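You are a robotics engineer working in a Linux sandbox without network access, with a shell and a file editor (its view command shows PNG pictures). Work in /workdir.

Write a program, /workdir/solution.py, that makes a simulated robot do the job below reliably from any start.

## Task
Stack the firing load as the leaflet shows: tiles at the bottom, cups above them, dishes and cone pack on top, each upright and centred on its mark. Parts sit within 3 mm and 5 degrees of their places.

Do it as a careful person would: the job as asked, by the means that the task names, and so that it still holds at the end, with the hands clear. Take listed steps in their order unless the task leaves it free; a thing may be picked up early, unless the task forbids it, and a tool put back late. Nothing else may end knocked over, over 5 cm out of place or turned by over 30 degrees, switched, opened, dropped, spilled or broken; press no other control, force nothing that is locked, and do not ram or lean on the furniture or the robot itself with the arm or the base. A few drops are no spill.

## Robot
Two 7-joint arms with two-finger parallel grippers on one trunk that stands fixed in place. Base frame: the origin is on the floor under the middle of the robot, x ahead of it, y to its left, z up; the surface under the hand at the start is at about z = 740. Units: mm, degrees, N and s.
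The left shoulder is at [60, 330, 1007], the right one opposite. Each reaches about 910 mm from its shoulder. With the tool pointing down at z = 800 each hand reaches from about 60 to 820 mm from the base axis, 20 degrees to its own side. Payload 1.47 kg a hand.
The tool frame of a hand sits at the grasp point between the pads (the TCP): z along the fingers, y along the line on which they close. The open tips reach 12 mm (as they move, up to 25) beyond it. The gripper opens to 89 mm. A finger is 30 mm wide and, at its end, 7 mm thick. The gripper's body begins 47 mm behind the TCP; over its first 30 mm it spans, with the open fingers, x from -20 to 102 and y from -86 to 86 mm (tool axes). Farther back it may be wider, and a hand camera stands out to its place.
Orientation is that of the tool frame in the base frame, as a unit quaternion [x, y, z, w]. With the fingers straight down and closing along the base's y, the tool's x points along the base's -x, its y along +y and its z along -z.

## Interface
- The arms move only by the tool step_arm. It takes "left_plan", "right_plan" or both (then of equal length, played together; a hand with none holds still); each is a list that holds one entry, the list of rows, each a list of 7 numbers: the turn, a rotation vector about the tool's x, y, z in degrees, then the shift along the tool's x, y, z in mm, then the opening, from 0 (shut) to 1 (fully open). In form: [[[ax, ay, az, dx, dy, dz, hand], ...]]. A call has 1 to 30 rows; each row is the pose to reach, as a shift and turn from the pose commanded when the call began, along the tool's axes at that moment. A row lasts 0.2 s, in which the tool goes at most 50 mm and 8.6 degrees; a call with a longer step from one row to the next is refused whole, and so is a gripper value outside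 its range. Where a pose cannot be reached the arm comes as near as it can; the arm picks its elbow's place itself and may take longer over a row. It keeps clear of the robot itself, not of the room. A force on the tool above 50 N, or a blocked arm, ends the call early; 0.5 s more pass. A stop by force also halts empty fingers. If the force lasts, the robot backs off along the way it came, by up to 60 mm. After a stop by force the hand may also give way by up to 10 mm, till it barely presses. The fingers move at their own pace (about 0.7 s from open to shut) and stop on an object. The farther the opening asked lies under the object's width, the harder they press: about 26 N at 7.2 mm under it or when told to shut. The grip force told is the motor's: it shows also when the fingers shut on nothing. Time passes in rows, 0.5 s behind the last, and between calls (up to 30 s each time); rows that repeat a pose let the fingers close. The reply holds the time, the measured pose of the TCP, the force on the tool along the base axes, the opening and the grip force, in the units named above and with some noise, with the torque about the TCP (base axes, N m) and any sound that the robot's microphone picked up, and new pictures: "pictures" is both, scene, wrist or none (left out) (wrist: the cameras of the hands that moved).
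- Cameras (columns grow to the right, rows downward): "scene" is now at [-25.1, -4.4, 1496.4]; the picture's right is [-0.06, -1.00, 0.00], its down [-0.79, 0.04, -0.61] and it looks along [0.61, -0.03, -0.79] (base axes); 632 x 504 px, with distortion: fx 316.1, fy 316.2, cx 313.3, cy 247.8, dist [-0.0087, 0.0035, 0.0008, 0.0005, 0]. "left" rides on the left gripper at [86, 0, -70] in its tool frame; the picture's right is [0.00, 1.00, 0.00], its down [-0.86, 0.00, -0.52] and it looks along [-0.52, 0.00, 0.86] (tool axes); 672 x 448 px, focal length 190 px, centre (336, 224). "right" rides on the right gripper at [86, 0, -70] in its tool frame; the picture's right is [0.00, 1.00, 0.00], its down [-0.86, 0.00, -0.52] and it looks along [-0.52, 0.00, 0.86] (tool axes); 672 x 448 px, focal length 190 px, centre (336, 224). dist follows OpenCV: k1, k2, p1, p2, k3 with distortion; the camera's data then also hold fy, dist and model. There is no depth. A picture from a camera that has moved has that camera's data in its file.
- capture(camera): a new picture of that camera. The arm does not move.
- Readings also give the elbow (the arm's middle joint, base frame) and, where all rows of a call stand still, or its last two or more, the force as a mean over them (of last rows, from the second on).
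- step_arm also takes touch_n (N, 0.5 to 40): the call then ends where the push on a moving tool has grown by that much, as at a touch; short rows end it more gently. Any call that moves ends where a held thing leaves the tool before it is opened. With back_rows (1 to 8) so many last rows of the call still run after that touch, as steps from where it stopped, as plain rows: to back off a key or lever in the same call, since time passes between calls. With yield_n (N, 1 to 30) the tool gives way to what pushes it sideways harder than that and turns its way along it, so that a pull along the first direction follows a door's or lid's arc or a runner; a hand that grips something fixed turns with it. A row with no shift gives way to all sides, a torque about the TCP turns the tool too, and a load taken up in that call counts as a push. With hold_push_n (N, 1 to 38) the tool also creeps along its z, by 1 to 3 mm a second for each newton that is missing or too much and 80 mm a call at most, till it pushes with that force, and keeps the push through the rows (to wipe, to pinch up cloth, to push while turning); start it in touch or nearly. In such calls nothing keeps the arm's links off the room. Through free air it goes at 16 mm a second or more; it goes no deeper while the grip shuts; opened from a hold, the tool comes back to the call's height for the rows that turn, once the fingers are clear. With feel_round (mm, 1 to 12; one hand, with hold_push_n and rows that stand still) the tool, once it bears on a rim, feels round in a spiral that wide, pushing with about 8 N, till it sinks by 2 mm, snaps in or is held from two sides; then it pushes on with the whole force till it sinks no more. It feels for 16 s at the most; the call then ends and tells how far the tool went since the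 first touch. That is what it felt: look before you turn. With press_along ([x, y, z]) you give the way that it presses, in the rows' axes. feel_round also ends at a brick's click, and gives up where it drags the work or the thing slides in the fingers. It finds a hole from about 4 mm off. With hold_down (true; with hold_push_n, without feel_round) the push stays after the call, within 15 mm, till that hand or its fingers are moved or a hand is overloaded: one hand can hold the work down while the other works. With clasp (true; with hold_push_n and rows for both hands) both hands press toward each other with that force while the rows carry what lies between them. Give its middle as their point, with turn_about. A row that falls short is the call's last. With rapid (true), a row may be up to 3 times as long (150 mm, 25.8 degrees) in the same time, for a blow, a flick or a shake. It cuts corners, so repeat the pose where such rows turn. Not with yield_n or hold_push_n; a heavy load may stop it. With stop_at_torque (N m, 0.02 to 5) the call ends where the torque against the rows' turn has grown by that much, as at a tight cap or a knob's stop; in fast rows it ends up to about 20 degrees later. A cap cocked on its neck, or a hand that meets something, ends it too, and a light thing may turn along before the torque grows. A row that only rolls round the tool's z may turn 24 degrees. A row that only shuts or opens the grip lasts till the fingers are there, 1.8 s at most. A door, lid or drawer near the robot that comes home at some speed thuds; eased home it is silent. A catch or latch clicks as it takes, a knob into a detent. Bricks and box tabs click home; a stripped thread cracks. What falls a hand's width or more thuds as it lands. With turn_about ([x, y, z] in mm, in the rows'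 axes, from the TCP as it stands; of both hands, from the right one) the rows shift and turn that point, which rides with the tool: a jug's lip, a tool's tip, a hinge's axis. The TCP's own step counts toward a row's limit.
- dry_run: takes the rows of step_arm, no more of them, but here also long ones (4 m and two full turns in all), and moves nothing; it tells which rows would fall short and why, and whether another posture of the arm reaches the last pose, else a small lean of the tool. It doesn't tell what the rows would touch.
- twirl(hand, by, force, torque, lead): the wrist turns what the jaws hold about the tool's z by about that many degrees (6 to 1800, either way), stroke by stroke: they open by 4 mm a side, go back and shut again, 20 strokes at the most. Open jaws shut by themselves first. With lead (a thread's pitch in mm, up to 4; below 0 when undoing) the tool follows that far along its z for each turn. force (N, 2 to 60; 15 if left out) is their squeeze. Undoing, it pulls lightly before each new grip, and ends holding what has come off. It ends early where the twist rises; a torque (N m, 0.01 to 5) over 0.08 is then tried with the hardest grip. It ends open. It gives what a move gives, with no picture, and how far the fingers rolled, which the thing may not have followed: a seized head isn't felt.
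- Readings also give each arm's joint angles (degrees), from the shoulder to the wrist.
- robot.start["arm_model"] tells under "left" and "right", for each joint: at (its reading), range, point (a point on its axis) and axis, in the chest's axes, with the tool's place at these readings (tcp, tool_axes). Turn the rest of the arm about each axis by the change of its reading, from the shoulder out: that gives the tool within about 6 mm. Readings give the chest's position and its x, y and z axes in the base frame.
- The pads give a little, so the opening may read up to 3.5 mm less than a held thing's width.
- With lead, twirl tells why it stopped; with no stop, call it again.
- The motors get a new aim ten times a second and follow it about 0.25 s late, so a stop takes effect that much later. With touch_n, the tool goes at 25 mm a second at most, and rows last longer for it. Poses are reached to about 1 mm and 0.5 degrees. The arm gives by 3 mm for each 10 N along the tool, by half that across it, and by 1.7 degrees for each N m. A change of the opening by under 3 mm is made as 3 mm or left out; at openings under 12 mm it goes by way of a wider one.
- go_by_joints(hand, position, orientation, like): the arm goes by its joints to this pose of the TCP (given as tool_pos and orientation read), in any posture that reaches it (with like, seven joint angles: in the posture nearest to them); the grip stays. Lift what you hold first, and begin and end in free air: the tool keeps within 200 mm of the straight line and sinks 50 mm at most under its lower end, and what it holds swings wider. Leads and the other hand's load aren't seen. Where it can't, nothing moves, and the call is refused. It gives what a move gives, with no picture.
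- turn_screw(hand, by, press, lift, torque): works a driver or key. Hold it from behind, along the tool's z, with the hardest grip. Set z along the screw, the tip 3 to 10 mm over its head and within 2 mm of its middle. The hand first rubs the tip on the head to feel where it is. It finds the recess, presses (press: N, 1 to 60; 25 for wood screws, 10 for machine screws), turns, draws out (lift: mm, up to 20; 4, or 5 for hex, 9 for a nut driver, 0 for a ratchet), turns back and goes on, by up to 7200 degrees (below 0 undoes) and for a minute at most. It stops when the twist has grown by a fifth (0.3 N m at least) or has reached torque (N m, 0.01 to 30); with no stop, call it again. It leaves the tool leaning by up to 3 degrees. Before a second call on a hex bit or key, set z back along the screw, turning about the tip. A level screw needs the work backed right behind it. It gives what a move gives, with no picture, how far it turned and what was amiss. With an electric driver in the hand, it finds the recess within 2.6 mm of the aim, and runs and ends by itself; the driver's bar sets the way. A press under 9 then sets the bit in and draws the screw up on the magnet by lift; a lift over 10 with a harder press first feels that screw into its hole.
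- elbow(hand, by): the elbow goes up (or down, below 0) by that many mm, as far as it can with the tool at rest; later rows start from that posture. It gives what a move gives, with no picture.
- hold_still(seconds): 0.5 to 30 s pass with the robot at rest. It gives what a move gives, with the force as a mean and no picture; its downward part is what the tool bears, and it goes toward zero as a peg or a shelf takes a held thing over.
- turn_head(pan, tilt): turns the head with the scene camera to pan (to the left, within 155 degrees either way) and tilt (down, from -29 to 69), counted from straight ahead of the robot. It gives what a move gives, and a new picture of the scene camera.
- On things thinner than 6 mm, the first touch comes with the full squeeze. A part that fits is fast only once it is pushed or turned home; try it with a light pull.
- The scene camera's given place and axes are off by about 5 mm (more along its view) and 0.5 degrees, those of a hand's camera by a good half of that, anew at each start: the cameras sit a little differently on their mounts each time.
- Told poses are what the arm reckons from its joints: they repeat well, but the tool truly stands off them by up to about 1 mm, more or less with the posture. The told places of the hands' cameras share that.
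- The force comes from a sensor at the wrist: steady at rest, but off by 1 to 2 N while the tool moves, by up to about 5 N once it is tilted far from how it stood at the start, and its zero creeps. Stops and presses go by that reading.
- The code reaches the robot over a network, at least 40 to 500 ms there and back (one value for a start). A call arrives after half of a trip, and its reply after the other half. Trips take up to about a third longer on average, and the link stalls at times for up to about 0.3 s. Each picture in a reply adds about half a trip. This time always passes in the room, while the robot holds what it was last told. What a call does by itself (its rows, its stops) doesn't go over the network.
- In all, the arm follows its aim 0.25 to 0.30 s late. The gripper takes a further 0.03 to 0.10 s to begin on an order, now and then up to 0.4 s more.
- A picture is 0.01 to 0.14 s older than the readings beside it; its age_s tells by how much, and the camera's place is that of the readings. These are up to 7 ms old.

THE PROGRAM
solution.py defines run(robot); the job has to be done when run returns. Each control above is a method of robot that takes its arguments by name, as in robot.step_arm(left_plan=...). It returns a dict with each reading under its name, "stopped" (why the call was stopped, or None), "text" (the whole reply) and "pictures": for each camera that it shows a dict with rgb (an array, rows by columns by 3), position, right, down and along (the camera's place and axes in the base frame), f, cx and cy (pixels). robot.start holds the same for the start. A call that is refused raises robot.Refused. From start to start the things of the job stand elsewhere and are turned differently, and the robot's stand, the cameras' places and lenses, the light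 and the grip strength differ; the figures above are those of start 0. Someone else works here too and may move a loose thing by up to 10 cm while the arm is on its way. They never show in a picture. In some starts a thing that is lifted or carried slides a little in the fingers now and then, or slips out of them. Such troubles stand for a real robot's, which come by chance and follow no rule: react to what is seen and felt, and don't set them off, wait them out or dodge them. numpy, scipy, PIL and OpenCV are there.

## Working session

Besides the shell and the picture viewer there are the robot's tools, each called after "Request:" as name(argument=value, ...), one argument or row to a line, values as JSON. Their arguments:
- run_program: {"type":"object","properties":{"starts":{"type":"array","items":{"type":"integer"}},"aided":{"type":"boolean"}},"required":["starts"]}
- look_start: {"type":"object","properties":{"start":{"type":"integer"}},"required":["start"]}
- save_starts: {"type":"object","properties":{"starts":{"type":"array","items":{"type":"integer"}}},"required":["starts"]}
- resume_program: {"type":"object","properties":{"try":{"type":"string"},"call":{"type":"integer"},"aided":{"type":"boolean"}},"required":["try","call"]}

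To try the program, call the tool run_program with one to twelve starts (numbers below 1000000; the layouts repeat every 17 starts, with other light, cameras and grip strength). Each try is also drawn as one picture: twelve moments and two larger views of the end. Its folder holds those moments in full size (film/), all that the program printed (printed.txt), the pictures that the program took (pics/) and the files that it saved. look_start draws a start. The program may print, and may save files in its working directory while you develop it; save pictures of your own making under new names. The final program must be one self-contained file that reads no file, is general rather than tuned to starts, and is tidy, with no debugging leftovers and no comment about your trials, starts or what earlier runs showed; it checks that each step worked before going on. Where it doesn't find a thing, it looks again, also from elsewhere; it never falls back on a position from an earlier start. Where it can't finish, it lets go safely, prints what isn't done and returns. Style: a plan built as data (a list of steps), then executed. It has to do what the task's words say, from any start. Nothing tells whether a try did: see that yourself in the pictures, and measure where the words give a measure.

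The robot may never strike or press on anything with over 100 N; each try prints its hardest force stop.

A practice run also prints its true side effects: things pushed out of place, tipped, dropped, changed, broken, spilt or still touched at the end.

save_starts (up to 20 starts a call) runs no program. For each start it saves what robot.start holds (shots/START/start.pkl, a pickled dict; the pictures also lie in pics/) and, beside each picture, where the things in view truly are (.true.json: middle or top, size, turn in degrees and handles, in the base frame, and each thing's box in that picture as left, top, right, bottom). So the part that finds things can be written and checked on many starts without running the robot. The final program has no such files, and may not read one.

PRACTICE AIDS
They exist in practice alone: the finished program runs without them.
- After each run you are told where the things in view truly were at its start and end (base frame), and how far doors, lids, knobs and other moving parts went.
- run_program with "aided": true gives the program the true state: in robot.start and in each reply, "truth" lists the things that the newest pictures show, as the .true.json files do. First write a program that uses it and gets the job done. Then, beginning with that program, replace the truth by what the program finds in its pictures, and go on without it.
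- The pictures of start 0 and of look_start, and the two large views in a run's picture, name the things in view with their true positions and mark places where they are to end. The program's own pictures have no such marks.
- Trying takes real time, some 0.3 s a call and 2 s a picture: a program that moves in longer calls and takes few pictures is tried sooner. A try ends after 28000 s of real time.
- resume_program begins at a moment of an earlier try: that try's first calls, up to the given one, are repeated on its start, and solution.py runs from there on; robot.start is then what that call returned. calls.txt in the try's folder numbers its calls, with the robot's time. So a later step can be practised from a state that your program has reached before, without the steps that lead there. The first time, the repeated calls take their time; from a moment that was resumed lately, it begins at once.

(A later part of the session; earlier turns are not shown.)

```bash
cd /workdir && cat src/40_find.py
```

```text
# ------------------------------------------------------------------------------------------
# Finding the parts on the table
# ------------------------------------------------------------------------------------------

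CELL = 2.0
MAP_CORNER = np.array([200.0, -720.0])
MAP_SIZE = (420, 720)       # cells along x and y
WORK_AREA = ((270.0, 790.0), (-600.0, 560.0))
TALL = 350.0                # taken as the height of whatever can't be seen over


def to_cells(points):
    return (points[..., :2] - MAP_CORNER) / CELL


def to_picture(picture, z):
    """The homography from the cells, at a height, to the pixels."""
    to_base = np.array([(CELL, 0, MAP_CORNER[0]), (0, CELL, MAP_CORNER[1]), (0, 0, z), (0, 0, 1)])
    return picture.lens @ inverse(picture.camera)[:3] @ to_base


def footprint(corners):
    """The cells under a convex body."""
    cover = np.zeros(MAP_SIZE[::-1], np.uint8)
    cv2.fillConvexPoly(cover, cv2.convexHull(np.round(to_cells(corners)).astype(np.int32)), 1)
    return cover


def nearest(pictures, frame, count=6):
    """The pictures that show a spot from nearest by."""
    return sorted(pictures, key=lambda p: gap(p.camera, frame) + 1000.0 * (not p.sees(frame[None, :3, 3])[0]))[:count]


def summits(score, count, least, apart):
    """The highest cells of a map, at least that far apart, as (value, cell)."""
    for _ in range(count):
        cell = np.unravel_index(score.argmax(), score.shape)
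        if score[cell] < least:
            return
        yield float(score[cell]), cell
        cv2.circle(score, (int(cell[1]), int(cell[0])), int(apart / CELL), -9.0, -1)


def blur(image, sigma):
    return cv2.GaussianBlur(image, (0, 0), sigma).reshape(image.shape)


def tones(picture, on_table):
    """Warmth, greenness and lightness of each pixel against those of the bare table round it."""
    logs = np.log(blur(picture.rgb.astype(np.float32), 0.7) + 8)
    full = logs @ np.array([(1, -0.5, 1 / 3), (0, 1, 1 / 3), (-1, -0.5, 1 / 3)], np.float32)
    small, on_table = full[2::4, 2::4], on_table[2::4, 2::4]
    shown = small[on_table] if on_table.any() else small.reshape(-1, 3)
    shown = shown[shown[:, 2] > np.median(shown[:, 2]) - 0.5]
    bare = usual = np.median(shown[shown[:, 0] <= np.percentile(shown[:, 0], 60)], axis=0)
    for spread in ((0.08, 0.025, 0.25), (0.05, 0.02, 0.2), (0.05, 0.02, 0.2)):
        trust = (on_table * np.exp(-0.5 * (((small - bare) / spread) ** 2).sum(-1))).astype(np.float32)[..., None]
        total, weight = (blur(image, 7) + 0.05 * blur(image, 25) for image in (trust * small, trust))
        bare = (total + 0.002 * usual) / (weight + 0.002)
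    return full - cv2.resize(bare, (picture.width, picture.height))


def share(tone, colour):
    """How surely each pixel shows the colour, from 0 to 255."""
    low, high = np.array(COLOURS[colour], np.float32).T
    inside = np.clip(np.minimum(tone - low, high - tone) / (4 * np.array(COLOUR_BLUR, np.float32)) + 0.5, 0, 1)
    return np.uint8(255.4 * inside[..., 0] * inside[..., 1] * inside[..., 2])


class Survey:
    """Pictures from several sides, merged into level maps of how much each spot shows a colour."""

    def __init__(self, pictures, table_z, known=()):
        self.pictures, self.table_z = pictures, table_z
        self.things, self.layers = list(known), {}
        self.steepness, self.weights, self.shares = [], [], []
        for picture in pictures:
            pixels = np.stack(np.meshgrid(np.arange(picture.width), np.arange(picture.height)), -1)
            ground = picture.ground(pixels, table_z)
            weight = np.uint8(np.ceil(255 * unit(ground - picture.eye)[..., 2] ** 2))
            for frame, solid in picture.blockers:
                picture.blank(weight, apply(frame, solid.corners()))
            on_table = (weight > 0) & (np.abs(ground[..., :2] - (530.0, 0.0)) < (220.0, 600.0)).all(-1)
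            tone = tones(picture, on_table)
            self.steepness.append(weight)
            self.shares.append({colour: share(tone, colour) for colour in COLOURS})
            self.shares[-1]["light"] = np.uint8(np.clip(100 + 100 * tone[..., 2], 0, 255))

    def focus(self, z):
        """Leaves out the pixels of the things found so far that stand higher than z."""
        self.leave_out([thing for thing in self.things if thing.top > z + 4.0])

    def leave_out(self, things):
        self.layers, self.weights = {}, [weight.copy() for weight in self.steepness]
        for thing in things:
            for (picture, weight), solid in product(zip(self.pictures, self.weights), thing.kind.solids):
                picture.blank(weight, apply(thing.pose, solid.corners(2.0)))

    def merged(self, images, z):
        total = np.zeros(MAP_SIZE[::-1], np.float32)
        for picture, image in zip(self.pictures, images):
            total += cv2.warpPerspective(image, to_picture(picture, z), MAP_SIZE, flags=cv2.INTER_LINEAR | cv2.WARP_INVERSE_MAP)
        return total / 255

    def layer(self, colour, z, doubt=0.05):
        if (colour, z) not in self.layers:
            shown = (cv2.multiply(w, shares[colour], scale=1 / 255) for w, shares in zip(self.weights, self.shares))
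            self.layers[colour, z] = self.merged(shown, z) / (self.merged(self.weights, z) + doubt)
        return self.layers[colour, z]

    def likeness(self, kind, z):
        """For each cell, how much it looks like a part standing there at best, and at which yaw."""
        best, yaws = np.full(MAP_SIZE[::-1], -9.0, np.float32), np.zeros(MAP_SIZE[::-1], np.float32)
        half = int(max(np.linalg.norm(patch.points[:, :2], axis=1).max() for patch in kind.patches) / CELL) + 1
        for yaw in np.arange(0.0, kind.symmetry or 1.0, 6.0):
            kernels = {}
            for patch in kind.patches:
                kernel = kernels.setdefault((patch.colour, z + round(patch.points[0, 2])), np.zeros((2 * half + 1,) * 2))
                cells = np.round(apply(upright(0, 0, 0, yaw), patch.points) / CELL).astype(int) + half
                np.add.at(kernel, (cells[:, 1], cells[:, 0]), patch.weight / len(cells))
            score = sum(cv2.filter2D(self.layer(*key), -1, kernel) for key, kernel in kernels.items())
            yaws[score > best] = yaw
            best = np.maximum(best, score)
        return blur(best, 0.7), yaws

    def standing(self, kind, count):
        """The likeliest spots for a part upright on the table, as (likeness, fit of its outlines, kind)."""
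        score, yaws = self.likeness(kind, self.table_z)
        for likeness, cell in summits(score, count, 0.55, 1.8 * kind.solids[0].narrow):
            spot = upright(*(MAP_CORNER + CELL * np.array(cell[::-1])), self.table_z, yaws[cell])
            near = nearest(self.pictures, spot)
            found = fit(kind, spot, near, spans=(5.0, 5.0, 5.0), others=self.things)
            if likeness > 0.8 and 0.4 < found.match < 0.8:
                leaning = fit_freely(kind, found.pose, near, self.things)
                if leaning.match > found.match + 0.1:
                    found = replace(leaning, pose=settled(kind, leaning.pose, [self.table_z]))
            note("  candidate", kind.name, likeness, found.pose[:3, 3], yaw_of(found.pose), found.match, found.seen)  # DBG
            yield likeness, found, kind

    def resemblance(self, kind, rotations, middles, pictures):
        """For many poses of a part, how well the pictures show its skin there, and not just beside it."""
        shown, total, spilt, beside = np.zeros((4, len(middles)))
        views = [(picture.lens @ inverse(picture.camera)[:3], weights, shares,
                  np.einsum("nji,nj->ni", rotations, unit(picture.eye - middles)).astype(np.float32))
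                 for picture, weights, shares in zip(self.pictures, self.weights, self.shares) if picture in pictures]

        def look(patch, out):
            faces = np.broadcast_to(patch.faces, patch.points.shape).astype(np.float32)
            points = ((patch.points + out * faces - kind.middle) @ rotations.transpose(0, 2, 1) + middles[:, None]).astype(np.float32)
            for projection, weights, shares, toward in views:
                pixels = cv2.perspectiveTransform(points, projection)
                yield toward @ faces.T, sample(weights, pixels, cv2.BORDER_CONSTANT) / 255, sample(shares[patch.colour], pixels) / 255

        for patch in kind.skin:
            for facing, weight, there in look(patch, 0.0):
                weight *= np.clip(3 * facing, 0, 1)
                shown += patch.weight * (weight * there).sum(1)
                total += max(patch.weight, 0) * weight.sum(1)
            for facing, weight, there in look(patch, 5.0) if patch.weight > 0 and patch.colour != "white" else ():
                weight *= np.clip(2 - 5 * np.abs(facing), 0, 1)
                spilt += (weight * there).sum(1)
                beside += weight.sum(1)
        lowest = ((kind.corners() - kind.middle) @ rotations[:, 2].T).min(0) + middles[:, 2]
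        return shown / (total + 15.0) - 0.6 * spilt / (beside + 15.0) - 0.03 * np.maximum(self.table_z - 1.5 - lowest, 0)

    def evolve(self, kind, spot, pictures):
        """The pose near a spot that best shows a part's skin, and how well.  Many random poses are
        each improved by random steps, and the worse ones are dropped on the way."""
        random, size = np.random.default_rng(0), np.linalg.norm(kind.corners() - kind.middle, axis=1).max()
        turns = Rotation.from_quat(random.normal(size=(60, 4)) * ((0.1, 0.1, 1, 1) if kind is SHELF else 1))
        middles = np.tile(spot, (60, 1))
        flips = Rotation.from_rotvec(np.pi * np.vstack([np.zeros((30, 3)), np.eye(3)]))
        for spread, count in zip(np.geomspace(0.3, 0.015, 20), np.geomspace(60, 3, 20).astype(int)):
            brood = 1000 // len(middles)
            parents = np.repeat(np.arange(len(middles)), brood)
            changed = np.arange(len(parents)) % brood > 0
            steps = (spread * changed * random.uniform(0.3, 1.5, len(parents)))[:, None] * random.normal(size=(len(parents), 6))
            middles = middles[parents] + min(0.6 * size, 40.0) * steps[:, :3]
            turns = Rotation.from_rotvec(steps[:, 3:]) * turns[parents] * flips[changed * random.integers(len(flips), size=len(parents))]
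            scores = self.resemblance(kind, turns.as_matrix(), middles, pictures)
            best = scores.reshape(-1, brood).argmax(1) + np.arange(0, len(parents), brood)
            best = best[np.argsort(-scores[best])[:count]]
            middles, turns = middles[best], turns[best]
        return float(scores.max()), pose(middles[0], turns[0].as_matrix()) @ pose(-kind.middle)

    def lying(self, kind, count, field):
        """The likeliest poses for a part that lies anyhow, as (likeness, fit of its outlines, kind)."""
        shelves_mislead = any(patch.colour == "clay" for patch in kind.skin)
        self.leave_out([thing for thing in self.things if shelves_mislead or not isinstance(thing.kind, Shelf)])
        for picture, weights in zip(self.pictures, self.weights):
            weights *= cv2.warpPerspective(np.uint8(field), to_picture(picture, self.table_z), weights.shape[::-1])
        levels = np.arange(self.table_z + 10.0, max([self.table_z + 30.0, *(t.top for t in self.things)]) + 15.0, 14.0)
        narrow = kind.solids[0].narrow
        signs = np.array([blur(sum(self.layer(colour, z, 1.0) for colour in kind.signals), 0.3 * narrow) for z in levels])
        for _, cell in summits(signs.max(0) * field, count, 0.1, 50.0):
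            spot = pose((*(MAP_CORNER + CELL * np.array(cell[::-1])), levels[signs[:, cell[0], cell[1]].argmax()]))
            near = nearest(self.pictures, spot, 8)
            likeness, frame = self.evolve(kind, spot[:3, 3], near)
            found = fit_freely(kind, frame, near[:6], self.things)
            note("  lying", kind.name, _, spot[:3, 3], likeness, apply(frame, kind.middle), tilt_of(frame), "fit", apply(found.pose, kind.middle), tilt_of(found.pose), found.match, found.seen)  # DBG
            yield likeness, found, kind

    def shading(self, kind, count, shelf):
        """The likeliest poses for a prop on a shelf, whose colour it shares; its shade gives it away."""
        self.focus(shelf.top)
        bare = footprint(apply(shelf.pose, shelf.kind.solids[0].corners(-5.0))) > 0
        if shelf.kind is SHELF:
            bare &= footprint(apply(shelf.pose, area((-27, 27), (-41, 41), 0.0))) == 0
            for peg in PEGS:
                bare &= footprint(apply(shelf.pose, ring(9.0, 0.0) + (*peg, 0.0))) == 0
        for thing in (thing for thing in self.things if thing.top > shelf.top + 4.0):
            bare &= footprint(apply(thing.pose, thing.kind.solids[0].corners(7.0))) == 0
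        light = self.layer("light", shelf.top + 4.0, 1e-3)
        shade = blur(np.maximum(np.percentile(light[bare], 35) - light, 0) * bare, 3.0) if bare.any() else 0 * light
        lying = [kind.rest((90, 0, 0))] + [pose((0, 0, 12.0 * np.sin(np.radians(tilt))), turn((tilt, 0, 0))) for tilt in (20, 45)]
        rests = [np.eye(4)] + [upright(0, 0, 0, yaw) @ rest for rest in lying for yaw in range(0, 360, 24)]
        for _, cell in summits(shade, count, 0.025, 22.0):
            spot = pose((*(MAP_CORNER + CELL * np.array(cell[::-1])), shelf.top))
            near = nearest(self.pictures, spot)
            fits = [fit(kind, spot @ rest, near[:4], SLIDE_AND_TURN, (12.0, 12.0, 10.0), self.things) for rest in rests]
            likeliest = sorted(fits, key=lambda f: -f.match)[:3]
            found = max((fit_freely(kind, f.pose, near, self.things) for f in likeliest), key=lambda f: f.match)
            note("  shelf", kind.name, 255 * _, spot[:3, 3], "fit", apply(found.pose, kind.middle), tilt_of(found.pose), found.match, found.seen)  # DBG
            yield 0.7, found, kind

    def missing(self, kinds=KIT):
        counts = {kind: KIT[kind] - sum(thing.kind is kind for thing in self.things) for kind in kinds}
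        return {kind: count for kind, count in counts.items() if count > 0}

    def find_standing(self, kinds, by_colour=False):
        """Takes in the parts of these kinds that stand upright on the table; gives all found so far."""
        if self.missing(kinds):
            self.focus(self.table_z)
            self.accept([candidate for kind, count in self.missing(kinds).items()
                         for candidate in self.standing(kind, count + 2)], by_colour)
        return self.things

    def find_strays(self, kinds, field):
        """Takes in the parts of these kinds that are still missing, however they lie in the field."""
        shelves = [thing for thing in self.things if isinstance(thing.kind, Shelf) and not thing.fallen]
        shelves = [shelf for shelf in shelves if not any(shelf.bears(other) and not other.fallen for other in shelves)]
        for search_at in (lambda kind, count: self.lying(kind, count + 3, field),
                          lambda kind, count: [c for shelf in shelves * isinstance(kind, Prop)
                                               for c in self.shading(kind, count + 2, shelf)]):
            candidates = [candidate for kind, count in self.missing(kinds).items() for candidate in search_at(kind, count)]
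            for _, found, kind in candidates:
                found.pose = settled(kind, found.pose, [self.table_z] + [shelf.top for shelf in shelves])
            self.accept(candidates, least=1.3)

    def find_all(self, field):
        """The shelves first, as they may cover other things, and the props last, as they are the least distinct."""
        shelves, pieces, props = (BASE, SHELF), (CUP, DISH, TILE, CONES), (TALL_PROP, SHORT_PROP)
        self.find_standing(shelves)
        self.find_strays((SHELF,), field)
        self.find_standing(pieces)
        self.find_standing(props)
        for kinds in (pieces, props):
            self.find_strays(kinds, field)
        for kinds in (pieces, props):
            self.find_standing(kinds)

    def accept(self, candidates, by_colour=False, least=1.48):
        """Takes in the convincing candidates, best first.  Going by colour alone does for the
        shelves while the cameras aren't calibrated, and the outlines don't yet fit closely."""
        merits = [(likeness + (0.7 if by_colour else found.match * found.good()), Thing(kind, found.pose))
                  for likeness, found, kind in candidates]
        for merit, thing in sorted(merits, key=lambda pair: -pair[0]):
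            if merit >= least and self.missing([thing.kind]) and not any(overlap(thing, other) for other in self.things):
                self.things.append(thing)

    def blocked(self, height):
        """The cells that, at this height, are seen against something else than the table."""
        z = self.table_z + height
        weight = self.merged(self.weights, z)
        return blur(weight / (weight + 0.05) - self.layer("table", z), 1.5) > 0.62

    def surroundings(self):
        """Where the table's top is, and how high at most whatever else there is stands over it."""
        self.focus(self.table_z)
        x, y = np.meshgrid(*(corner + CELL * np.arange(size) for corner, size in zip(MAP_CORNER, MAP_SIZE)))
        covered = self.blocked(0.0)
        before_table = (covered[np.abs(y[:, 0]) < 400].mean(0) > 0.4) & (x[0] < 450)
        floor = x < np.max(x[0][before_table], initial=x.min()) + 8.0
        covered &= ~floor
        heights, rising = np.zeros(covered.shape, np.float32), covered.copy()
        for level in (15.0, 30.0, 55.0, 90.0, 140.0):
            heights[rising] = level
            rising &= self.blocked(level)
        heights = np.minimum(heights, 45.0 + CELL * cv2.distanceTransform(np.uint8(covered), cv2.DIST_L2, 3))
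        # The leaflet is the big thing that stands behind the parts.
        behind = cv2.morphologyEx(np.uint8(covered & (x > 640) & (x < 950)), cv2.MORPH_CLOSE, np.ones((15, 15)))
        for outline in cv2.findContours(behind, cv2.RETR_EXTERNAL, cv2.CHAIN_APPROX_SIMPLE)[0]:
            _, row, _, rows = cv2.boundingRect(outline)
            if rows * CELL > 230 and abs(y[row + rows // 2, 0]) < 420:
                cv2.fillConvexPoly(heights, cv2.convexHull(np.vstack([outline, outline + (60, 0)])), TALL)
        return ~floor & (heights == 0), heights


def settled(kind, frame, levels):
    """A part's pose squared up to a plain rest on one of the level planes, if it is about that."""
    up = frame[2, :3]
    plumb = np.abs(up) == np.abs(up).max() if kind.symmetry or abs(up[2]) > 0.7 else np.array([1, 1, 0])
    rotation = Rotation.align_vectors([UP], [frame[:3, :3] @ (up * plumb)])[0].as_matrix() @ frame[:3, :3]
    square = pose(apply(frame, kind.middle), rotation) @ pose(-kind.middle)
    lowest = apply(square, kind.corners())[:, 2].min()
    square = shifted(square, (min(levels, key=lambda level: abs(level - lowest)) - lowest) * UP)
    body = kind.solids[0].corners()
    return square if np.abs(apply(square, body) - apply(frame, body)).max() < 4.5 else frame


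def overlap(thing, other):
    """Whether one thing would be inside another."""
    body = thing.kind.solids[0]
    return other.kind.solids[0].distance(apply(inverse(other.pose), thing.middle)) < min(0.8 * body.narrow, body.high / 2 - 2.0)


class Table:
    """What is believed to be on the table."""

    def __init__(self):
        self.z = 740.0
        self.things = []
        self.top = np.ones(MAP_SIZE[::-1], bool)        # where it is bare, but for the parts
        self.field = np.zeros(MAP_SIZE[::-1], bool)     # where a stray part may lie
        self.bulk = np.zeros(MAP_SIZE[::-1], np.float32)

    def update(self, survey):
        self.things = survey.things
        self.top, self.bulk = survey.surroundings()
        closed = cv2.morphologyEx(np.uint8(self.top), cv2.MORPH_CLOSE, np.ones((25, 25)))
        self.field |= (closed & footprint(area(*WORK_AREA, 0.0))) > 0

    def others(self, *things):
        return [t for t in self.things if t not in things]
```

```bash
cd /workdir && cat src/50_plan.py
```

```text
# ------------------------------------------------------------------------------------------
# Choosing grips and ways that are in reach and clear of everything
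# ------------------------------------------------------------------------------------------

MARGINS = (13.0, 9.0, 6.0, 4.0, 2.0)
HOVER = 22.0          # of the fingertips over a part, before they go down round it
LEANS = (0.0, -8.0, 8.0, -14.0, 14.0, -20.0, 20.0, -25.0, 25.0, -30.0, 30.0, -36.0, 36.0, -42.0, 42.0)
TURNING_LEANS = (-60.0, -53.0, -45.0, -30.0, -15.0, 0.0, 15.0, 30.0, 37.0, 45.0)


class Relief:
    """How high everything on the table stands, grown by a margin to all sides."""

    def __init__(self, table, without=()):
        self.table = table
        self.things = table.others(*without)
        self.grown = {}

    def heights(self, margin):
        if margin not in self.grown:
            size = 2 * int(margin / CELL) + 1
            heights = cv2.dilate(self.table.bulk, np.ones((size, size), np.uint8)) + np.float32(self.table.z)
            for thing in self.things:
                for solid in thing.kind.solids:
                    corners = apply(thing.pose, solid.corners(margin))
                    top = corners[:, 2].max() - (margin if isinstance(thing.kind, Shelf) else 0.0)
                    heights[(footprint(corners) > 0) & (heights < top)] = top
            self.grown[margin] = heights
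        return self.grown[margin]

    def lift_needed(self, points, margin):
        cells = np.round(to_cells(points)).astype(int)
        heights = self.heights(margin)
        below = heights[np.clip(cells[:, 1], 0, heights.shape[0] - 1), np.clip(cells[:, 0], 0, heights.shape[1] - 1)]
        return float((below - points[:, 2]).max())

    def clearance(self, points):
        if self.lift_needed(points, MARGINS[-1]) >= 0:
            return 0.0
        return next(margin for margin in MARGINS if self.lift_needed(points, margin) < 0)

    def way_over(self, points):
        """The lift that takes the points over everything, and the widest margin that allows one."""
        for margin in MARGINS:
            lift = max(0.0, self.lift_needed(points, margin) + 5.0)
            if points[:, 2].min() + lift < self.table.z + 230.0 or not lift:
                return lift, margin
        return 0.0, 0.0


def standing_grip(kind, yaw, lean):
    """The tool's pose, in a part's axes, when it holds the part upright."""
    axes = tool_axes(yaw, lean)
    tip_z = kind.tip_height + 15.0 * abs(np.sin(np.radians(lean)))
    middle = (kind.tip_height + min(kind.solids[0].high, kind.tip_height + 30.0)) / 2
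    tip = middle * UP + axes[:, 2] * (middle - tip_z) / np.cos(np.radians(lean))
    return pose(tip - tip_reach(kind.width(yaw)) * axes[:, 2], axes)


def turning_grip(thing, rest, axes, relief):
    """The tool's pose with these axes, in a fallen part's, so placed that the pads cover the part
    best and keep clear, both where it lies and where it is to rest.  Gives the pose, the width
    that is gripped, and how poor the hold is."""
    kind, yaw = thing.kind, np.degrees(np.arctan2(-axes[0, 1], axes[1, 1]))
    if abs(axes[2, 1]) > 0.5:
        width, middle, side = kind.height, kind.height / 2 * UP, ring(PEG_RADIUS, 0.0)
    else:
        width, middle, half = kind.width(yaw), kind.middle, kind.width(yaw + 90.0) / 2 * bool(kind.symmetry)
        side = area(np.arange(-half, half + 1.0, 2.0), np.arange(1.0 - middle[2], middle[2]), 0.0)[:, [0, 2, 1]] @ turn(yaw * UP).T
    grip, side = pose(middle - tip_reach(width) * axes[:, 2], axes), side @ axes
    hand = apply(grip, np.vstack([gripper_points(width), gripper_points(opened(kind, width))]))
    shifts = area(np.arange(-24.0, 25.0), np.arange(-14.0, 32.0), 0.0)[:, [0, 2, 1]]
    clear = shifts @ axes.T @ rest[2, :3] > 2.5 - apply(rest, hand)[:, 2].min()
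    for aside in np.arange(-24.0, 25.0, 7.0) + 3.0:
        lift = relief.lift_needed(apply(thing.pose, hand + aside * axes[:, 0]), MARGINS[-2])
        clear &= (np.abs(shifts[:, 0] - aside) > 3) | ((shifts - (aside, 0, 0)) @ axes.T @ thing.pose[2, :3] > lift + 2.5)
    against = side - shifts[:, None]
    touched = (np.abs(against[..., 0]) < 14.0) & (np.abs(against[..., 2] + 19.0) < 18.0) & clear[:, None]
    count = np.maximum(touched.sum(1), 1)
    centre = touched @ side / count[:, None]
    extent = np.sqrt(12 * np.maximum(touched @ (side ** 2).sum(1) / count - (centre ** 2).sum(1), 1e-6))
    poorness = np.where(extent > 7.5, (np.linalg.norm(centre, axis=1) + 12.0) / extent, np.inf)
    poorness += np.linalg.norm(shifts - 12.0 * UP, axis=1) / 100.0
    return grip @ pose(shifts[poorness.argmin()]), width, float(poorness.min())


def opened(kind, width):
    """The opening with which the fingers go round a part."""
    return min(width + 2 * kind.room, FULL_OPENING)


def hover_height(thing, tool):
    """How far the tool has to rise for the fingertips to be well over the thing."""
    return max(thing.top - tool[2, 3] + 22.0 + HOVER, 45.0)


def pose_cost(hand, tool, rise, opening, relief):
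    """How awkward a pose of the tool is; infinite where it can't be used."""
    spare = min(hand.spare_reach(tool), hand.spare_reach(shifted(tool, rise * UP)))
    clearance = relief.clearance(apply(tool, gripper_points(opening))) if spare > 5.0 else 0.0
    if not clearance:
        return np.inf
    roll = hand.roll(tool)[1]
    near_stop = max(0.0, 15.0 - roll) + max(0.0, roll - 290.0) / 2
    misses = sum(gap(tool, missed) < 30 and np.linalg.norm(turn_between(tool, missed)) < 22 for missed in hand.missed)
    return (0.12 * max(0.0, 30.0 - spare) + 14.0 / clearance - 14.0 / MARGINS[0] + 0.06 * near_stop + roll / 900.0
            + 4.0 * misses)


def stretch_cost(hand, tool):
    return max(0.0, 120.0 - hand.spare_reach(tool)) / 60.0


@dataclass
class Route:
    """How one hand takes a part, and where it sets it down."""
    cost: float = np.inf
    hand: Hand = None
    width: float = 0.0
    grip: np.ndarray = None       # the tool's pose in the part's axes
    twist: float = 0.0            # by which the part ends turned about its own axis, against the target
    target: np.ndarray = None


def best_route(hands, thing, target, relief, more_lean=0.0):
    """The easiest way to take an upright part to the target."""
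    kind, best = thing.kind, Route()
    turns = kind.grip_turns or np.arange(0.0, 360.0, 15.0)
    widths = [kind.width(by) for by in turns]
    for lean in (lean for lean in LEANS if abs(lean) <= kind.max_lean + more_lean):
        lean_cost = abs(lean) * 2.5 / kind.max_lean
        if lean_cost >= best.cost:
            break
        grips = [standing_grip(kind, by, lean) for by in turns]
        hover = hover_height(thing, thing.pose @ grips[0])
        for hand in hands:
            picks, places = ([pose_cost(hand, frame @ grip, hover, opened(kind, width), relief)
                              for grip, width in zip(grips, widths)] for frame in (thing.pose, target))
            for i, j in product(range(len(turns)), repeat=2):
                twist = turns[j] - turns[i]
                cost = (lean_cost + picks[i] + places[j] + (widths[i] - min(widths)) / 40.0
                        + abs(wrap(yaw_of(thing.pose) - yaw_of(target) - twist)) / 600.0)
                if cost < best.cost and not (kind.symmetry and wrap(twist, kind.symmetry)):
                    best = Route(cost, hand, widths[i], grips[i], twist, target)
    return best


def relay_route(hands, thing, target, relief):
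    """The easiest way to a free spot from which a hand can take the part on to the target.
    Its cost is that of both moves."""
    kind, routes = thing.kind, []
    spots = free_spots(kind, relief, np.arange(0.0, kind.symmetry or 1.0, 45.0))
    for spot in sorted(spots, key=lambda spot: gap(spot, thing.pose) + gap(spot, target) + spot[0, 3])[:400:5]:
        onward = best_route(hands, Thing(kind, spot), target, relief)
        first = best_route(hands, thing, spot, relief, 17.0) if np.isfinite(onward.cost) else onward
        if np.isfinite(first.cost):
            routes.append(replace(first, cost=first.cost + onward.cost))
        if len(routes) > 5:
            break
    return (ranked(routes) or [Route()])[0]


def rests(thing):
    """How far from upright a thing may be set down on its way to standing."""
    return [turned for turned in (0.0, 90.0, 180.0) if turned < tilt_of(thing.pose) + 60.0]


def turning_picks(hands, thing, turned, relief):
    """Ways to take a fallen part so that it can be set down that far from upright, the easiest
    first.  Their targets are the poses in which it would rest at the origin.  The hand turns it
    about the closing line, and may leave the last bit to the part's weight.  A prop that is to stay
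    on its side may also be taken by its ends."""
    kind, routes = thing.kind, []
    yaws = kind.grip_turns or np.degrees(np.arctan2(thing.pose[2, 1], thing.pose[2, 0])) + np.arange(0.0, 360.0, 45.0)
    crossings = (0.0, 90.0) if isinstance(kind, Prop) and turned == 90.0 else (0.0,)
    tilts = [turned] if turned or kind is SHELF else [tilt for tilt in (0.0, 15.0, 30.0) if tilt < 0.6 * kind.steadiness]
    angles = sorted({wrap(sign * tilt) for tilt in tilts for sign in (1, -1)})
    for yaw, angle, crossing, lean in product(yaws, angles, crossings, TURNING_LEANS):
        rest = kind.rest(angle * tool_axes(yaw)[:, 1])
        axes = rest[:3, :3].T @ tool_axes(yaw + crossing, lean)
        _, closing, pointing = thing.pose[2, :3] @ axes
        if abs(closing) > 0.45 or pointing > -0.4 or (kind is SHELF and (turned or abs(lean) > kind.max_lean)):
            continue
        grip, width, poorness = ((standing_grip(kind, yaw, lean), kind.width(yaw), 0.0) if kind is SHELF
                                 else turning_grip(thing, rest, axes, relief))
        tool = thing.pose @ grip
        # The camera has to look at a tile's face, not at its edge.
        edge_on = kind is TILE and abs(unit(apply(grip, CAMERA) - kind.middle)[2]) < 0.4
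        for hand in hands:
            cost = (pose_cost(hand, tool, hover_height(thing, tool), opened(kind, width), relief) + stretch_cost(hand, tool)
                    + 1.5 * poorness + 3.0 * abs(closing) + 1.0 + pointing + 3.0 * edge_on
                    + 4.0 * (abs(angle) - turned) / kind.steadiness)
            routes.append(Route(cost, hand, width, grip, 0.0, rest))
    return ranked(routes)


def turning_routes(hands, thing, turned, relief):
    """Ways to set a fallen part on a free spot, that far from upright: the easiest first, and then
    such as differ from those before in their grips and spots."""
    routes = []
    for pick in turning_picks(hands, thing, turned, relief)[:10]:
        hand = pick.hand
        spots = [spot for spot in free_spots(thing.kind, relief, np.arange(0.0, 360.0, 30.0), pick.target)
                 if hand.side * spot[1, 3] > -170.0]
        for spot in spots[::1 + 4 * (len(spots) > 400)]:
            tool = spot @ pick.grip
            cost = (pose_cost(hand, tool, 60.0, opened(thing.kind, pick.width), relief) + stretch_cost(hand, tool)
                    + gap(spot, thing.pose) / 300.0 + abs(spot[0, 3] - 500.0) / 100.0
                    + np.linalg.norm(turn_between(thing.pose, spot)) / 200.0)
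            routes.append(replace(pick, cost=pick.cost + cost, target=spot))
    routes = ranked(routes)
    costs = np.array([route.cost for route in routes])
    for _ in routes:
        chosen = routes[costs.argmin()]
        costs += [np.inf if route is chosen else 0.3 * (route.grip is chosen.grip) + 0.8 * (gap(route.target, chosen.target) < 70.0)
                  for route in routes]
        yield chosen


def ranked(routes):
    return sorted((route for route in routes if np.isfinite(route.cost)), key=lambda route: route.cost)


def free_spots(kind, relief, yaws, rest=np.eye(4)):
    """Poses on the bare table in which a part would rest with room round it."""
    table, spots = relief.table, []
    for room, step in ((20.0, 40.0), (4.0, 20.0)):
        outline = apply(rest, outline_points(kind.solids[0], room)) * (1, 1, 0)
        for x, y, yaw in product(np.arange(380.0, 661.0, step), np.arange(-460.0, 461.0, step), yaws):
            spot = upright(x, y, table.z, yaw)
            points = apply(spot, outline)
            cells = np.round(to_cells(points)).astype(int)
            if table.top[cells[:, 1], cells[:, 0]].all() and relief.lift_needed(points, MARGINS[0]) < 1.0:
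                spots.append(spot @ rest)
        if len(spots) > 40:
            break
    return spots


def way(hand, target, relief):
    """Poses that take the tool, and what it holds, to the target: over the things on the table,
    and before those that are too tall for that."""
    points = np.vstack([gripper_points(round(opening)) for opening in (hand.opening, hand.asked or hand.opening)])
    if hand.held:
        # What is held may slide down in the fingers on the way.
        outline = np.vstack([outline_points(solid) for solid in hand.held.kind.solids])
        sag = hand.held.kind.lead - 14.0
        points = np.vstack([points, apply(hand.in_hand, outline), apply(hand.in_hand, outline - sag * UP)])
    start, ways = hand.aim, []
    for limit in (np.inf, 660.0, 620.0, 580.0, 540.0, 500.0, 460.0):
        pulls = [max(0.0, end[0, 3] - limit) for end in (start, target)]
        if ways and not any(pulls):
            continue
        corners = [start, shifted(start, (-pulls[0], 0, 0)), shifted(target, (-pulls[1], 0, 0)), target]
        frames = [start] + [frame for a, b in zip(corners, corners[1:]) for frame in hand.between(a, b, 12.0, 5.0)]
        lifts, margins = np.array([relief.way_over(apply(frame, points)) for frame in frames]).T
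        # The ends are given; only what lies between them can bar the way.
        free = [gap(frame, start) < 15 or gap(frame, target) < 15 for frame in frames]
        margins = np.where(free, np.maximum(margins, 0.5), margins)
        lifts = maximum_filter1d(lifts, 3)
        lifts = np.minimum(np.maximum.accumulate(lifts), np.maximum.accumulate(lifts[::-1])[::-1])
        lifts = np.array([(lifts - 6.0 * np.abs(np.arange(len(lifts)) - i)).max() for i in range(len(lifts))])
        frames = [shifted(frame, lift * UP) for frame, lift in zip(frames, lifts)]
        shortfall = max(0.0, 5.0 - min(hand.spare_reach(frame) for frame in frames))
        cost = (max(frame[2, 3] for frame in frames) + 0.2 * sum(pulls) + 30.0 * shortfall
                + np.sum(60.0 / (margins + 0.01) - 60.0 / (MARGINS[0] + 0.01)))
        ways.append((cost, margins.min(), frames))
    _, margin, frames = min(ways, key=lambda option: option[0])
    if not margin:
        hand.missed.append(target)
        raise Setback(f"the {hand.name} hand has no free way")
    return frames[:-1:2] + [frames[-1], target]


def outline_points(solid, grow=0.0):
    if solid.half_y is None:
        return np.vstack([solid.corners(grow), ring(solid.half_x / 2, solid.low, 6)])
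    axes = [np.linspace(-half, half, int(half / 10) + 2) for half in (solid.half_x + grow, solid.half_y + grow)]
    return np.stack(np.meshgrid(*axes, (solid.low, solid.high)), -1).reshape(-1, 3)
```

```bash
cd /workdir && sed -n 1,290p src/60_job.py
```

```text
# ------------------------------------------------------------------------------------------
# The job
# ------------------------------------------------------------------------------------------

@dataclass(frozen=True)
class Place:
    """Put a part on a shelf (0 is the bottom one), at a spot in the shelf's axes, so high over it."""
    words: str
    kind: Kind
    level: int
    spot: tuple = (0.0, 0.0)
    rise: float = 0.0


@dataclass(frozen=True)
class Review:
    """Look whether everything on a shelf still stands as it should."""
    words: str
    level: int


PLAN = [
    Place("the first tile on the bottom shelf", TILE, 0, RINGS[0]),
    Place("the second tile on the bottom shelf", TILE, 0, RINGS[1]),
    Place("the first short prop on its peg", SHORT_PROP, 0, PEGS[0]),
    Place("the second short prop on its peg", SHORT_PROP, 0, PEGS[1]),
    Place("the third short prop on its peg", SHORT_PROP, 0, PEGS[2]),
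    Review("the check of the bottom shelf", 0),
    Place("the middle shelf on the short props", SHELF, 0, rise=SHORT_PROP.shoulder),
    Place("the first cup on the middle shelf", CUP, 1, RINGS[0]),
    Place("the second cup on the middle shelf", CUP, 1, RINGS[1]),
    Place("the first tall prop on its spigot", TALL_PROP, 1, PEGS[0]),
    Place("the second tall prop on its spigot", TALL_PROP, 1, PEGS[1]),
    Place("the third tall prop on its spigot", TALL_PROP, 1, PEGS[2]),
    Review("the check of the middle shelf", 1),
    Place("the top shelf on the tall props", SHELF, 1, rise=TALL_PROP.shoulder),
    Place("the cone pack on the top shelf", CONES, 2, RECTANGLE),
    Place("the first dish on the top shelf", DISH, 2, RINGS[0]),
    Place("the second dish on the top shelf", DISH, 2, RINGS[1]),
    Review("the check of the top shelf", 2),
]

# Poses of the left tool (x, y, height over the table, yaw, lean); the right one's are mirrored.
PARKED = (400.0, 440.0, 290.0, 30.0, 0.0)
VIEWS = ((500.0, 380.0, 230.0, 20.0, 0.0), (600.0, 330.0, 210.0, 90.0, 0.0), (600.0, 260.0, 200.0, 180.0, -20.0),
         (560.0, 150.0, 200.0, 265.0, 0.0), (540.0, 40.0, 190.0, 110.0, -15.0), (580.0, 60.0, 190.0, 0.0, 20.0))
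OTHER_VIEWS = ((430.0, 300.0, 200.0, 60.0, 0.0), (480.0, 400.0, 200.0, 150.0, 0.0), (450.0, 200.0, 200.0, 220.0, 0.0),
               (440.0, 60.0, 200.0, 70.0, 0.0))
ATTEMPTS = 12                 # at one step; moving a part to a better spot first counts as one
AWKWARD = 4.5                 # the cost of a route above which a move in two stages is considered
ASKEW = 18.0                  # a part that is tilted less goes to its place as it lies
AIMED = (0.8, 1.5)            # mm and degrees: a part is set down anew while it is farther off
ALLOWED = (2.0, 3.0)          # and taken up anew if it is farther off once let go
SEATED = 3.0                  # how far over its seat a part may seem to stand
FEELERS = ((0, 0), (0, 0), (1.8, 0), (-1.8, 0), (0, 1.8), (0, -1.8))    # shifts at which a peg is felt for


class Job:
    def __init__(self, robot):
        self.robot = robot
        self.hands = [Hand(robot, "left"), Hand(robot, "right")]
        self.table = Table()
        self.base = None
        self.done = {}          # for each step that is done, the thing that it placed
        self.calibrated = False
        self.unsure = True      # whether all things have to be found anew

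    def carry_out(self, plan):
        """Works through the steps, and tells which of them are left undone."""
        attempts = Counter()
        while True:
            left = [step for step in plan if step not in self.done]
            if not left or attempts[left[0]] >= ATTEMPTS:
                return left
            step = left[0]
            attempts[step] += 1
            try:
                if self.unsure:
                    self.empty_hands()
                    self.survey(thorough=attempts[step] > 3)
                    self.unsure = False
                    attempts[step] -= 1
                elif isinstance(step, Place):
                    self.place(step)
                else:
                    self.review(step)
            except (Setback, self.robot.Refused) as trouble:
                print(f"At {step.words}: {trouble}.")
                self.unsure = True

    def withdraw(self):
        """Leaves both hands empty and clear of the work."""
        for action in (self.empty_hands, *(lambda hand=hand: self.retire(hand) for hand in self.hands)):
            try:
                action()
            except (Setback, self.robot.Refused) as trouble:
                print(f"While withdrawing: {trouble}.")

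    # The stack

    @property
    def stacked(self):
        return [thing for thing in (self.base, *self.done.values()) if thing]

    @property
    def shelves(self):
        return [thing for thing in self.stacked if isinstance(thing.kind, Shelf)]

    def place_of(self, step, twist=0.0):
        shelf = self.shelves[step.level]
        return shelf.pose @ upright(*step.spot, shelf.kind.height + step.rise, twist)

    def in_place(self, step, thing, limits):
        place, period = self.place_of(step), thing.kind.symmetry
        turned = abs(wrap(yaw_of(place) - yaw_of(thing.pose), period)) if period else 0.0
        note("  misfit", step.words, gap(place, thing.pose), turned)  # DBG
        return gap(place, thing.pose) <= limits[0] and turned <= limits[1]

    def reopen(self, steps):
        """Takes steps as not done, and with them the check of the uppermost shelf."""
        for step in steps:
            print(f"To be done again: {step.words}.")
            del self.done[step]
        for step in list(self.done):
            if isinstance(step, Review) and step.level >= len(self.shelves) - 1:
                del self.done[step]

    # Moving about

    def station(self, hand, x, y, height, yaw, lean):
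        return pose((x, hand.side * y, self.table.z + height), tool_axes(hand.side * yaw, lean))

    def travel(self, hand, target):
        hand.go(*way(hand, target, Relief(self.table, [hand.held])))

    def park(self, hand):
        parked = self.station(hand, *PARKED)
        if hand.cramped:
            note("easing", hand.name, hand.joints)  # DBG
            if self.base:
                self.back_out(hand, parked)
            hand.ease(parked)
        elif gap(hand.pose, parked) > 5:
            self.travel(hand, parked)

    def back_out(self, hand, parked):
        """Takes a cramped arm into free air, without turning the hand if the arm can't do that."""
        (x, y, _), axes = hand.aim[:3, 3], hand.aim[:3, :3]
        for target in (parked, pose(parked[:3, 3], axes), pose((min(x, parked[0, 3]), y, parked[2, 3]), axes)):
            frames = way(hand, target, Relief(self.table, [hand.held]))
            if hand.reaches(*frames[::3], target):
                break
        if not hand.move(*frames) and hand.pose[2, 3] < parked[2, 3] - 70.0:
            raise Setback(f"the {hand.name} hand does not get clear of the work")

    def make_room(self, hand):
        for other in self.hands:
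            if other is not hand or hand.cramped:
                self.park(other)

    def retire(self, hand):
        """Parks a hand; what it may still hold is set down where the hand is."""
        if hand.holding:
            hand.move(shifted(hand.aim, (self.table.z - hand.aim[2, 3]) * UP), speed=3.0, touch_n=3.0)
            self.let_go(hand)
        self.park(hand)

    # Looking

    def look_from(self, hand, station):
        """A picture from that pose, or from nearer by if the leaflet is in the way."""
        relief = Relief(self.table)
        while relief.way_over(apply(station, gripper_points(FULL_OPENING)))[1] < MARGINS[1] and station[0, 3] > 400:
            station = shifted(station, (-10.0, 0, 0))
        hand.asked = FULL_OPENING
        self.travel(hand, station)
        return hand.look()

    def look_round(self, views):
        pictures = []
        for hand in self.hands:
            self.make_room(hand)
            pictures += [self.look_from(hand, self.station(hand, *view)) for view in views]
        return pictures

    def survey(self, thorough):
        """Finds all things anew; if some are missing, with more pictures from elsewhere."""
        pictures = self.look_round(VIEWS)
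        if not self.calibrated:
            shelves = Survey(pictures, self.table.z).find_standing((BASE, SHELF), by_colour=True)
            self.table.z = calibrate(pictures, shelves, self.table.z)
            self.calibrated = bool(shelves)
        if thorough or not self.take_stock(pictures):
            self.take_stock(pictures + self.look_round(OTHER_VIEWS))
        if not self.base:
            raise Setback("the bottom shelf is not to be seen")

    def take_stock(self, pictures):
        """Brings the stack and the loose things up to date; False if parts are missing."""
        table = self.table
        table.things = self.find_stack(pictures)
        survey = Survey(pictures, table.z, table.things)
        survey.find_all(table.field)
        if self.base and survey.missing([BASE]):
            survey.things.append(self.base)
        self.base = next((thing for thing in survey.things if thing.kind is BASE), None)
        table.update(survey)
        note("stock", [kind.name for kind in survey.missing()])  # DBG
        check_stock(table, pictures)  # DBG
        return not survey.missing()

    def find_stack(self, pictures):
        """The things that still stand on the stack; the steps of all others are reopened."""
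        while self.done:
            self.table.things = self.stacked
            near = nearest(pictures, self.base.pose)
            if self.measure_stack(near, 8.0):
                return self.confirm(near, (3.5, 5.0)) + self.stacked
            last = max((PLAN.index(step) for step in self.done if getattr(step, "kind", None) is SHELF), default=0)
            self.reopen([step for step in self.done if PLAN.index(step) >= last])
        return []

    def measure(self, thing, pictures, span, match=0.45, depth=False):
        """Brings a resting thing's pose up to date; False if it isn't about there.  With depth,
        its size in the picture also corrects its height, as the arm reckons it in this posture."""
        twists = SLIDE_AND_TURN if thing.kind.symmetry or thing.fallen else SLIDE
        spans, stiffness = (span, span, span / 2)[:len(twists)], [0.02] * len(twists) + [5.0] * depth
        twists = np.vstack([twists, FREE[2]]) if depth else twists
        found = fit(thing.kind, thing.pose, pictures, twists, spans, self.table.others(thing), np.array(stiffness))
        note("measure", thing.kind.name, found.pose[:3, 3], yaw_of(found.pose), "moved", found.pose[:3, 3] - thing.pose[:3, 3], found.match, found.seen, true_of(thing, pictures[-1], found.pose))  # DBG
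        snap(thing.kind, found.pose, pictures, self.table.others(thing))  # DBG
        if found.good(match, 0.15):
            thing.pose = found.pose
        return found.good(match, 0.15)

    def measure_stack(self, pictures, span=5.0, match=0.45):
        """Measures the uppermost shelf, and takes along the stack and what is on it."""
        shelf = self.shelves[-1]
        before = shelf.pose
        riders = [t for t in self.table.others(shelf, *(hand.held for hand in self.hands))
                  if t in self.stacked or shelf.bears(t)]
        if not self.measure(shelf, pictures, span, match, depth=True):
            return False
        for thing in riders:
            thing.pose = shelf.pose @ inverse(before) @ thing.pose
        return True

    def sight_stack(self, *pictures):
        if not self.measure_stack(pictures):
            raise Setback("the stack is not where it was")

    def confirm(self, pictures, limits):
        """Measures what stands on the uppermost shelf, and reopens the steps whose things are
        gone or off their places.  Gives the things that are off their places."""
        standing = {step: thing for step, thing in self.done.items() if thing and step.level == len(self.shelves) - 1}
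        gone = [step for step, thing in standing.items() if not self.measure(thing, pictures, 4.0, 0.5)]
        off = [step for step, thing in standing.items() if step not in gone and not self.in_place(step, thing, limits)]
        self.reopen(gone + off)
        self.table.things = self.table.others(*(standing[step] for step in gone))
        return [standing[step] for step in off]

    def review(self, step):
        shelf = self.shelves[step.level]
        hand = self.hands[0] if shelf.pose[1, 3] > 0 else self.hands[1]
        self.make_room(hand)
        x, y, height = min(shelf.pose[0, 3], 640.0), hand.side * shelf.pose[1, 3], shelf.top - self.table.z + 110.0
        pictures = [self.look_from(hand, self.station(hand, x, y, height, yaw, 0.0)) for yaw in (0.0, 90.0)]
        tag_all(pictures, "review", shelf)  # DBG
        self.sight_stack(*pictures)
        steps, things = len(self.done), len(self.table.things)
        self.confirm(pictures, ALLOWED)
        if len(self.table.things) < things:
            raise Setback("a part is gone from its place")
        if len(self.done) == steps:
            self.done[step] = None

    # Taking up and setting down

    def pick(self, thing, route):
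        hand, kind = route.hand, thing.kind
        hover = hover_height(thing, thing.pose @ route.grip)

        def grip(height=0.0):
            tool = thing.pose @ route.grip
            return shifted(tool, height * (UP - tool[2, 1] * tool[:3, 1]))

        self.make_room(hand)
        hand.asked = opened(kind, route.width)
        self.travel(hand, grip(hover))
        if not self.measure(thing, [hand.look()], 8.0, depth=True):
```

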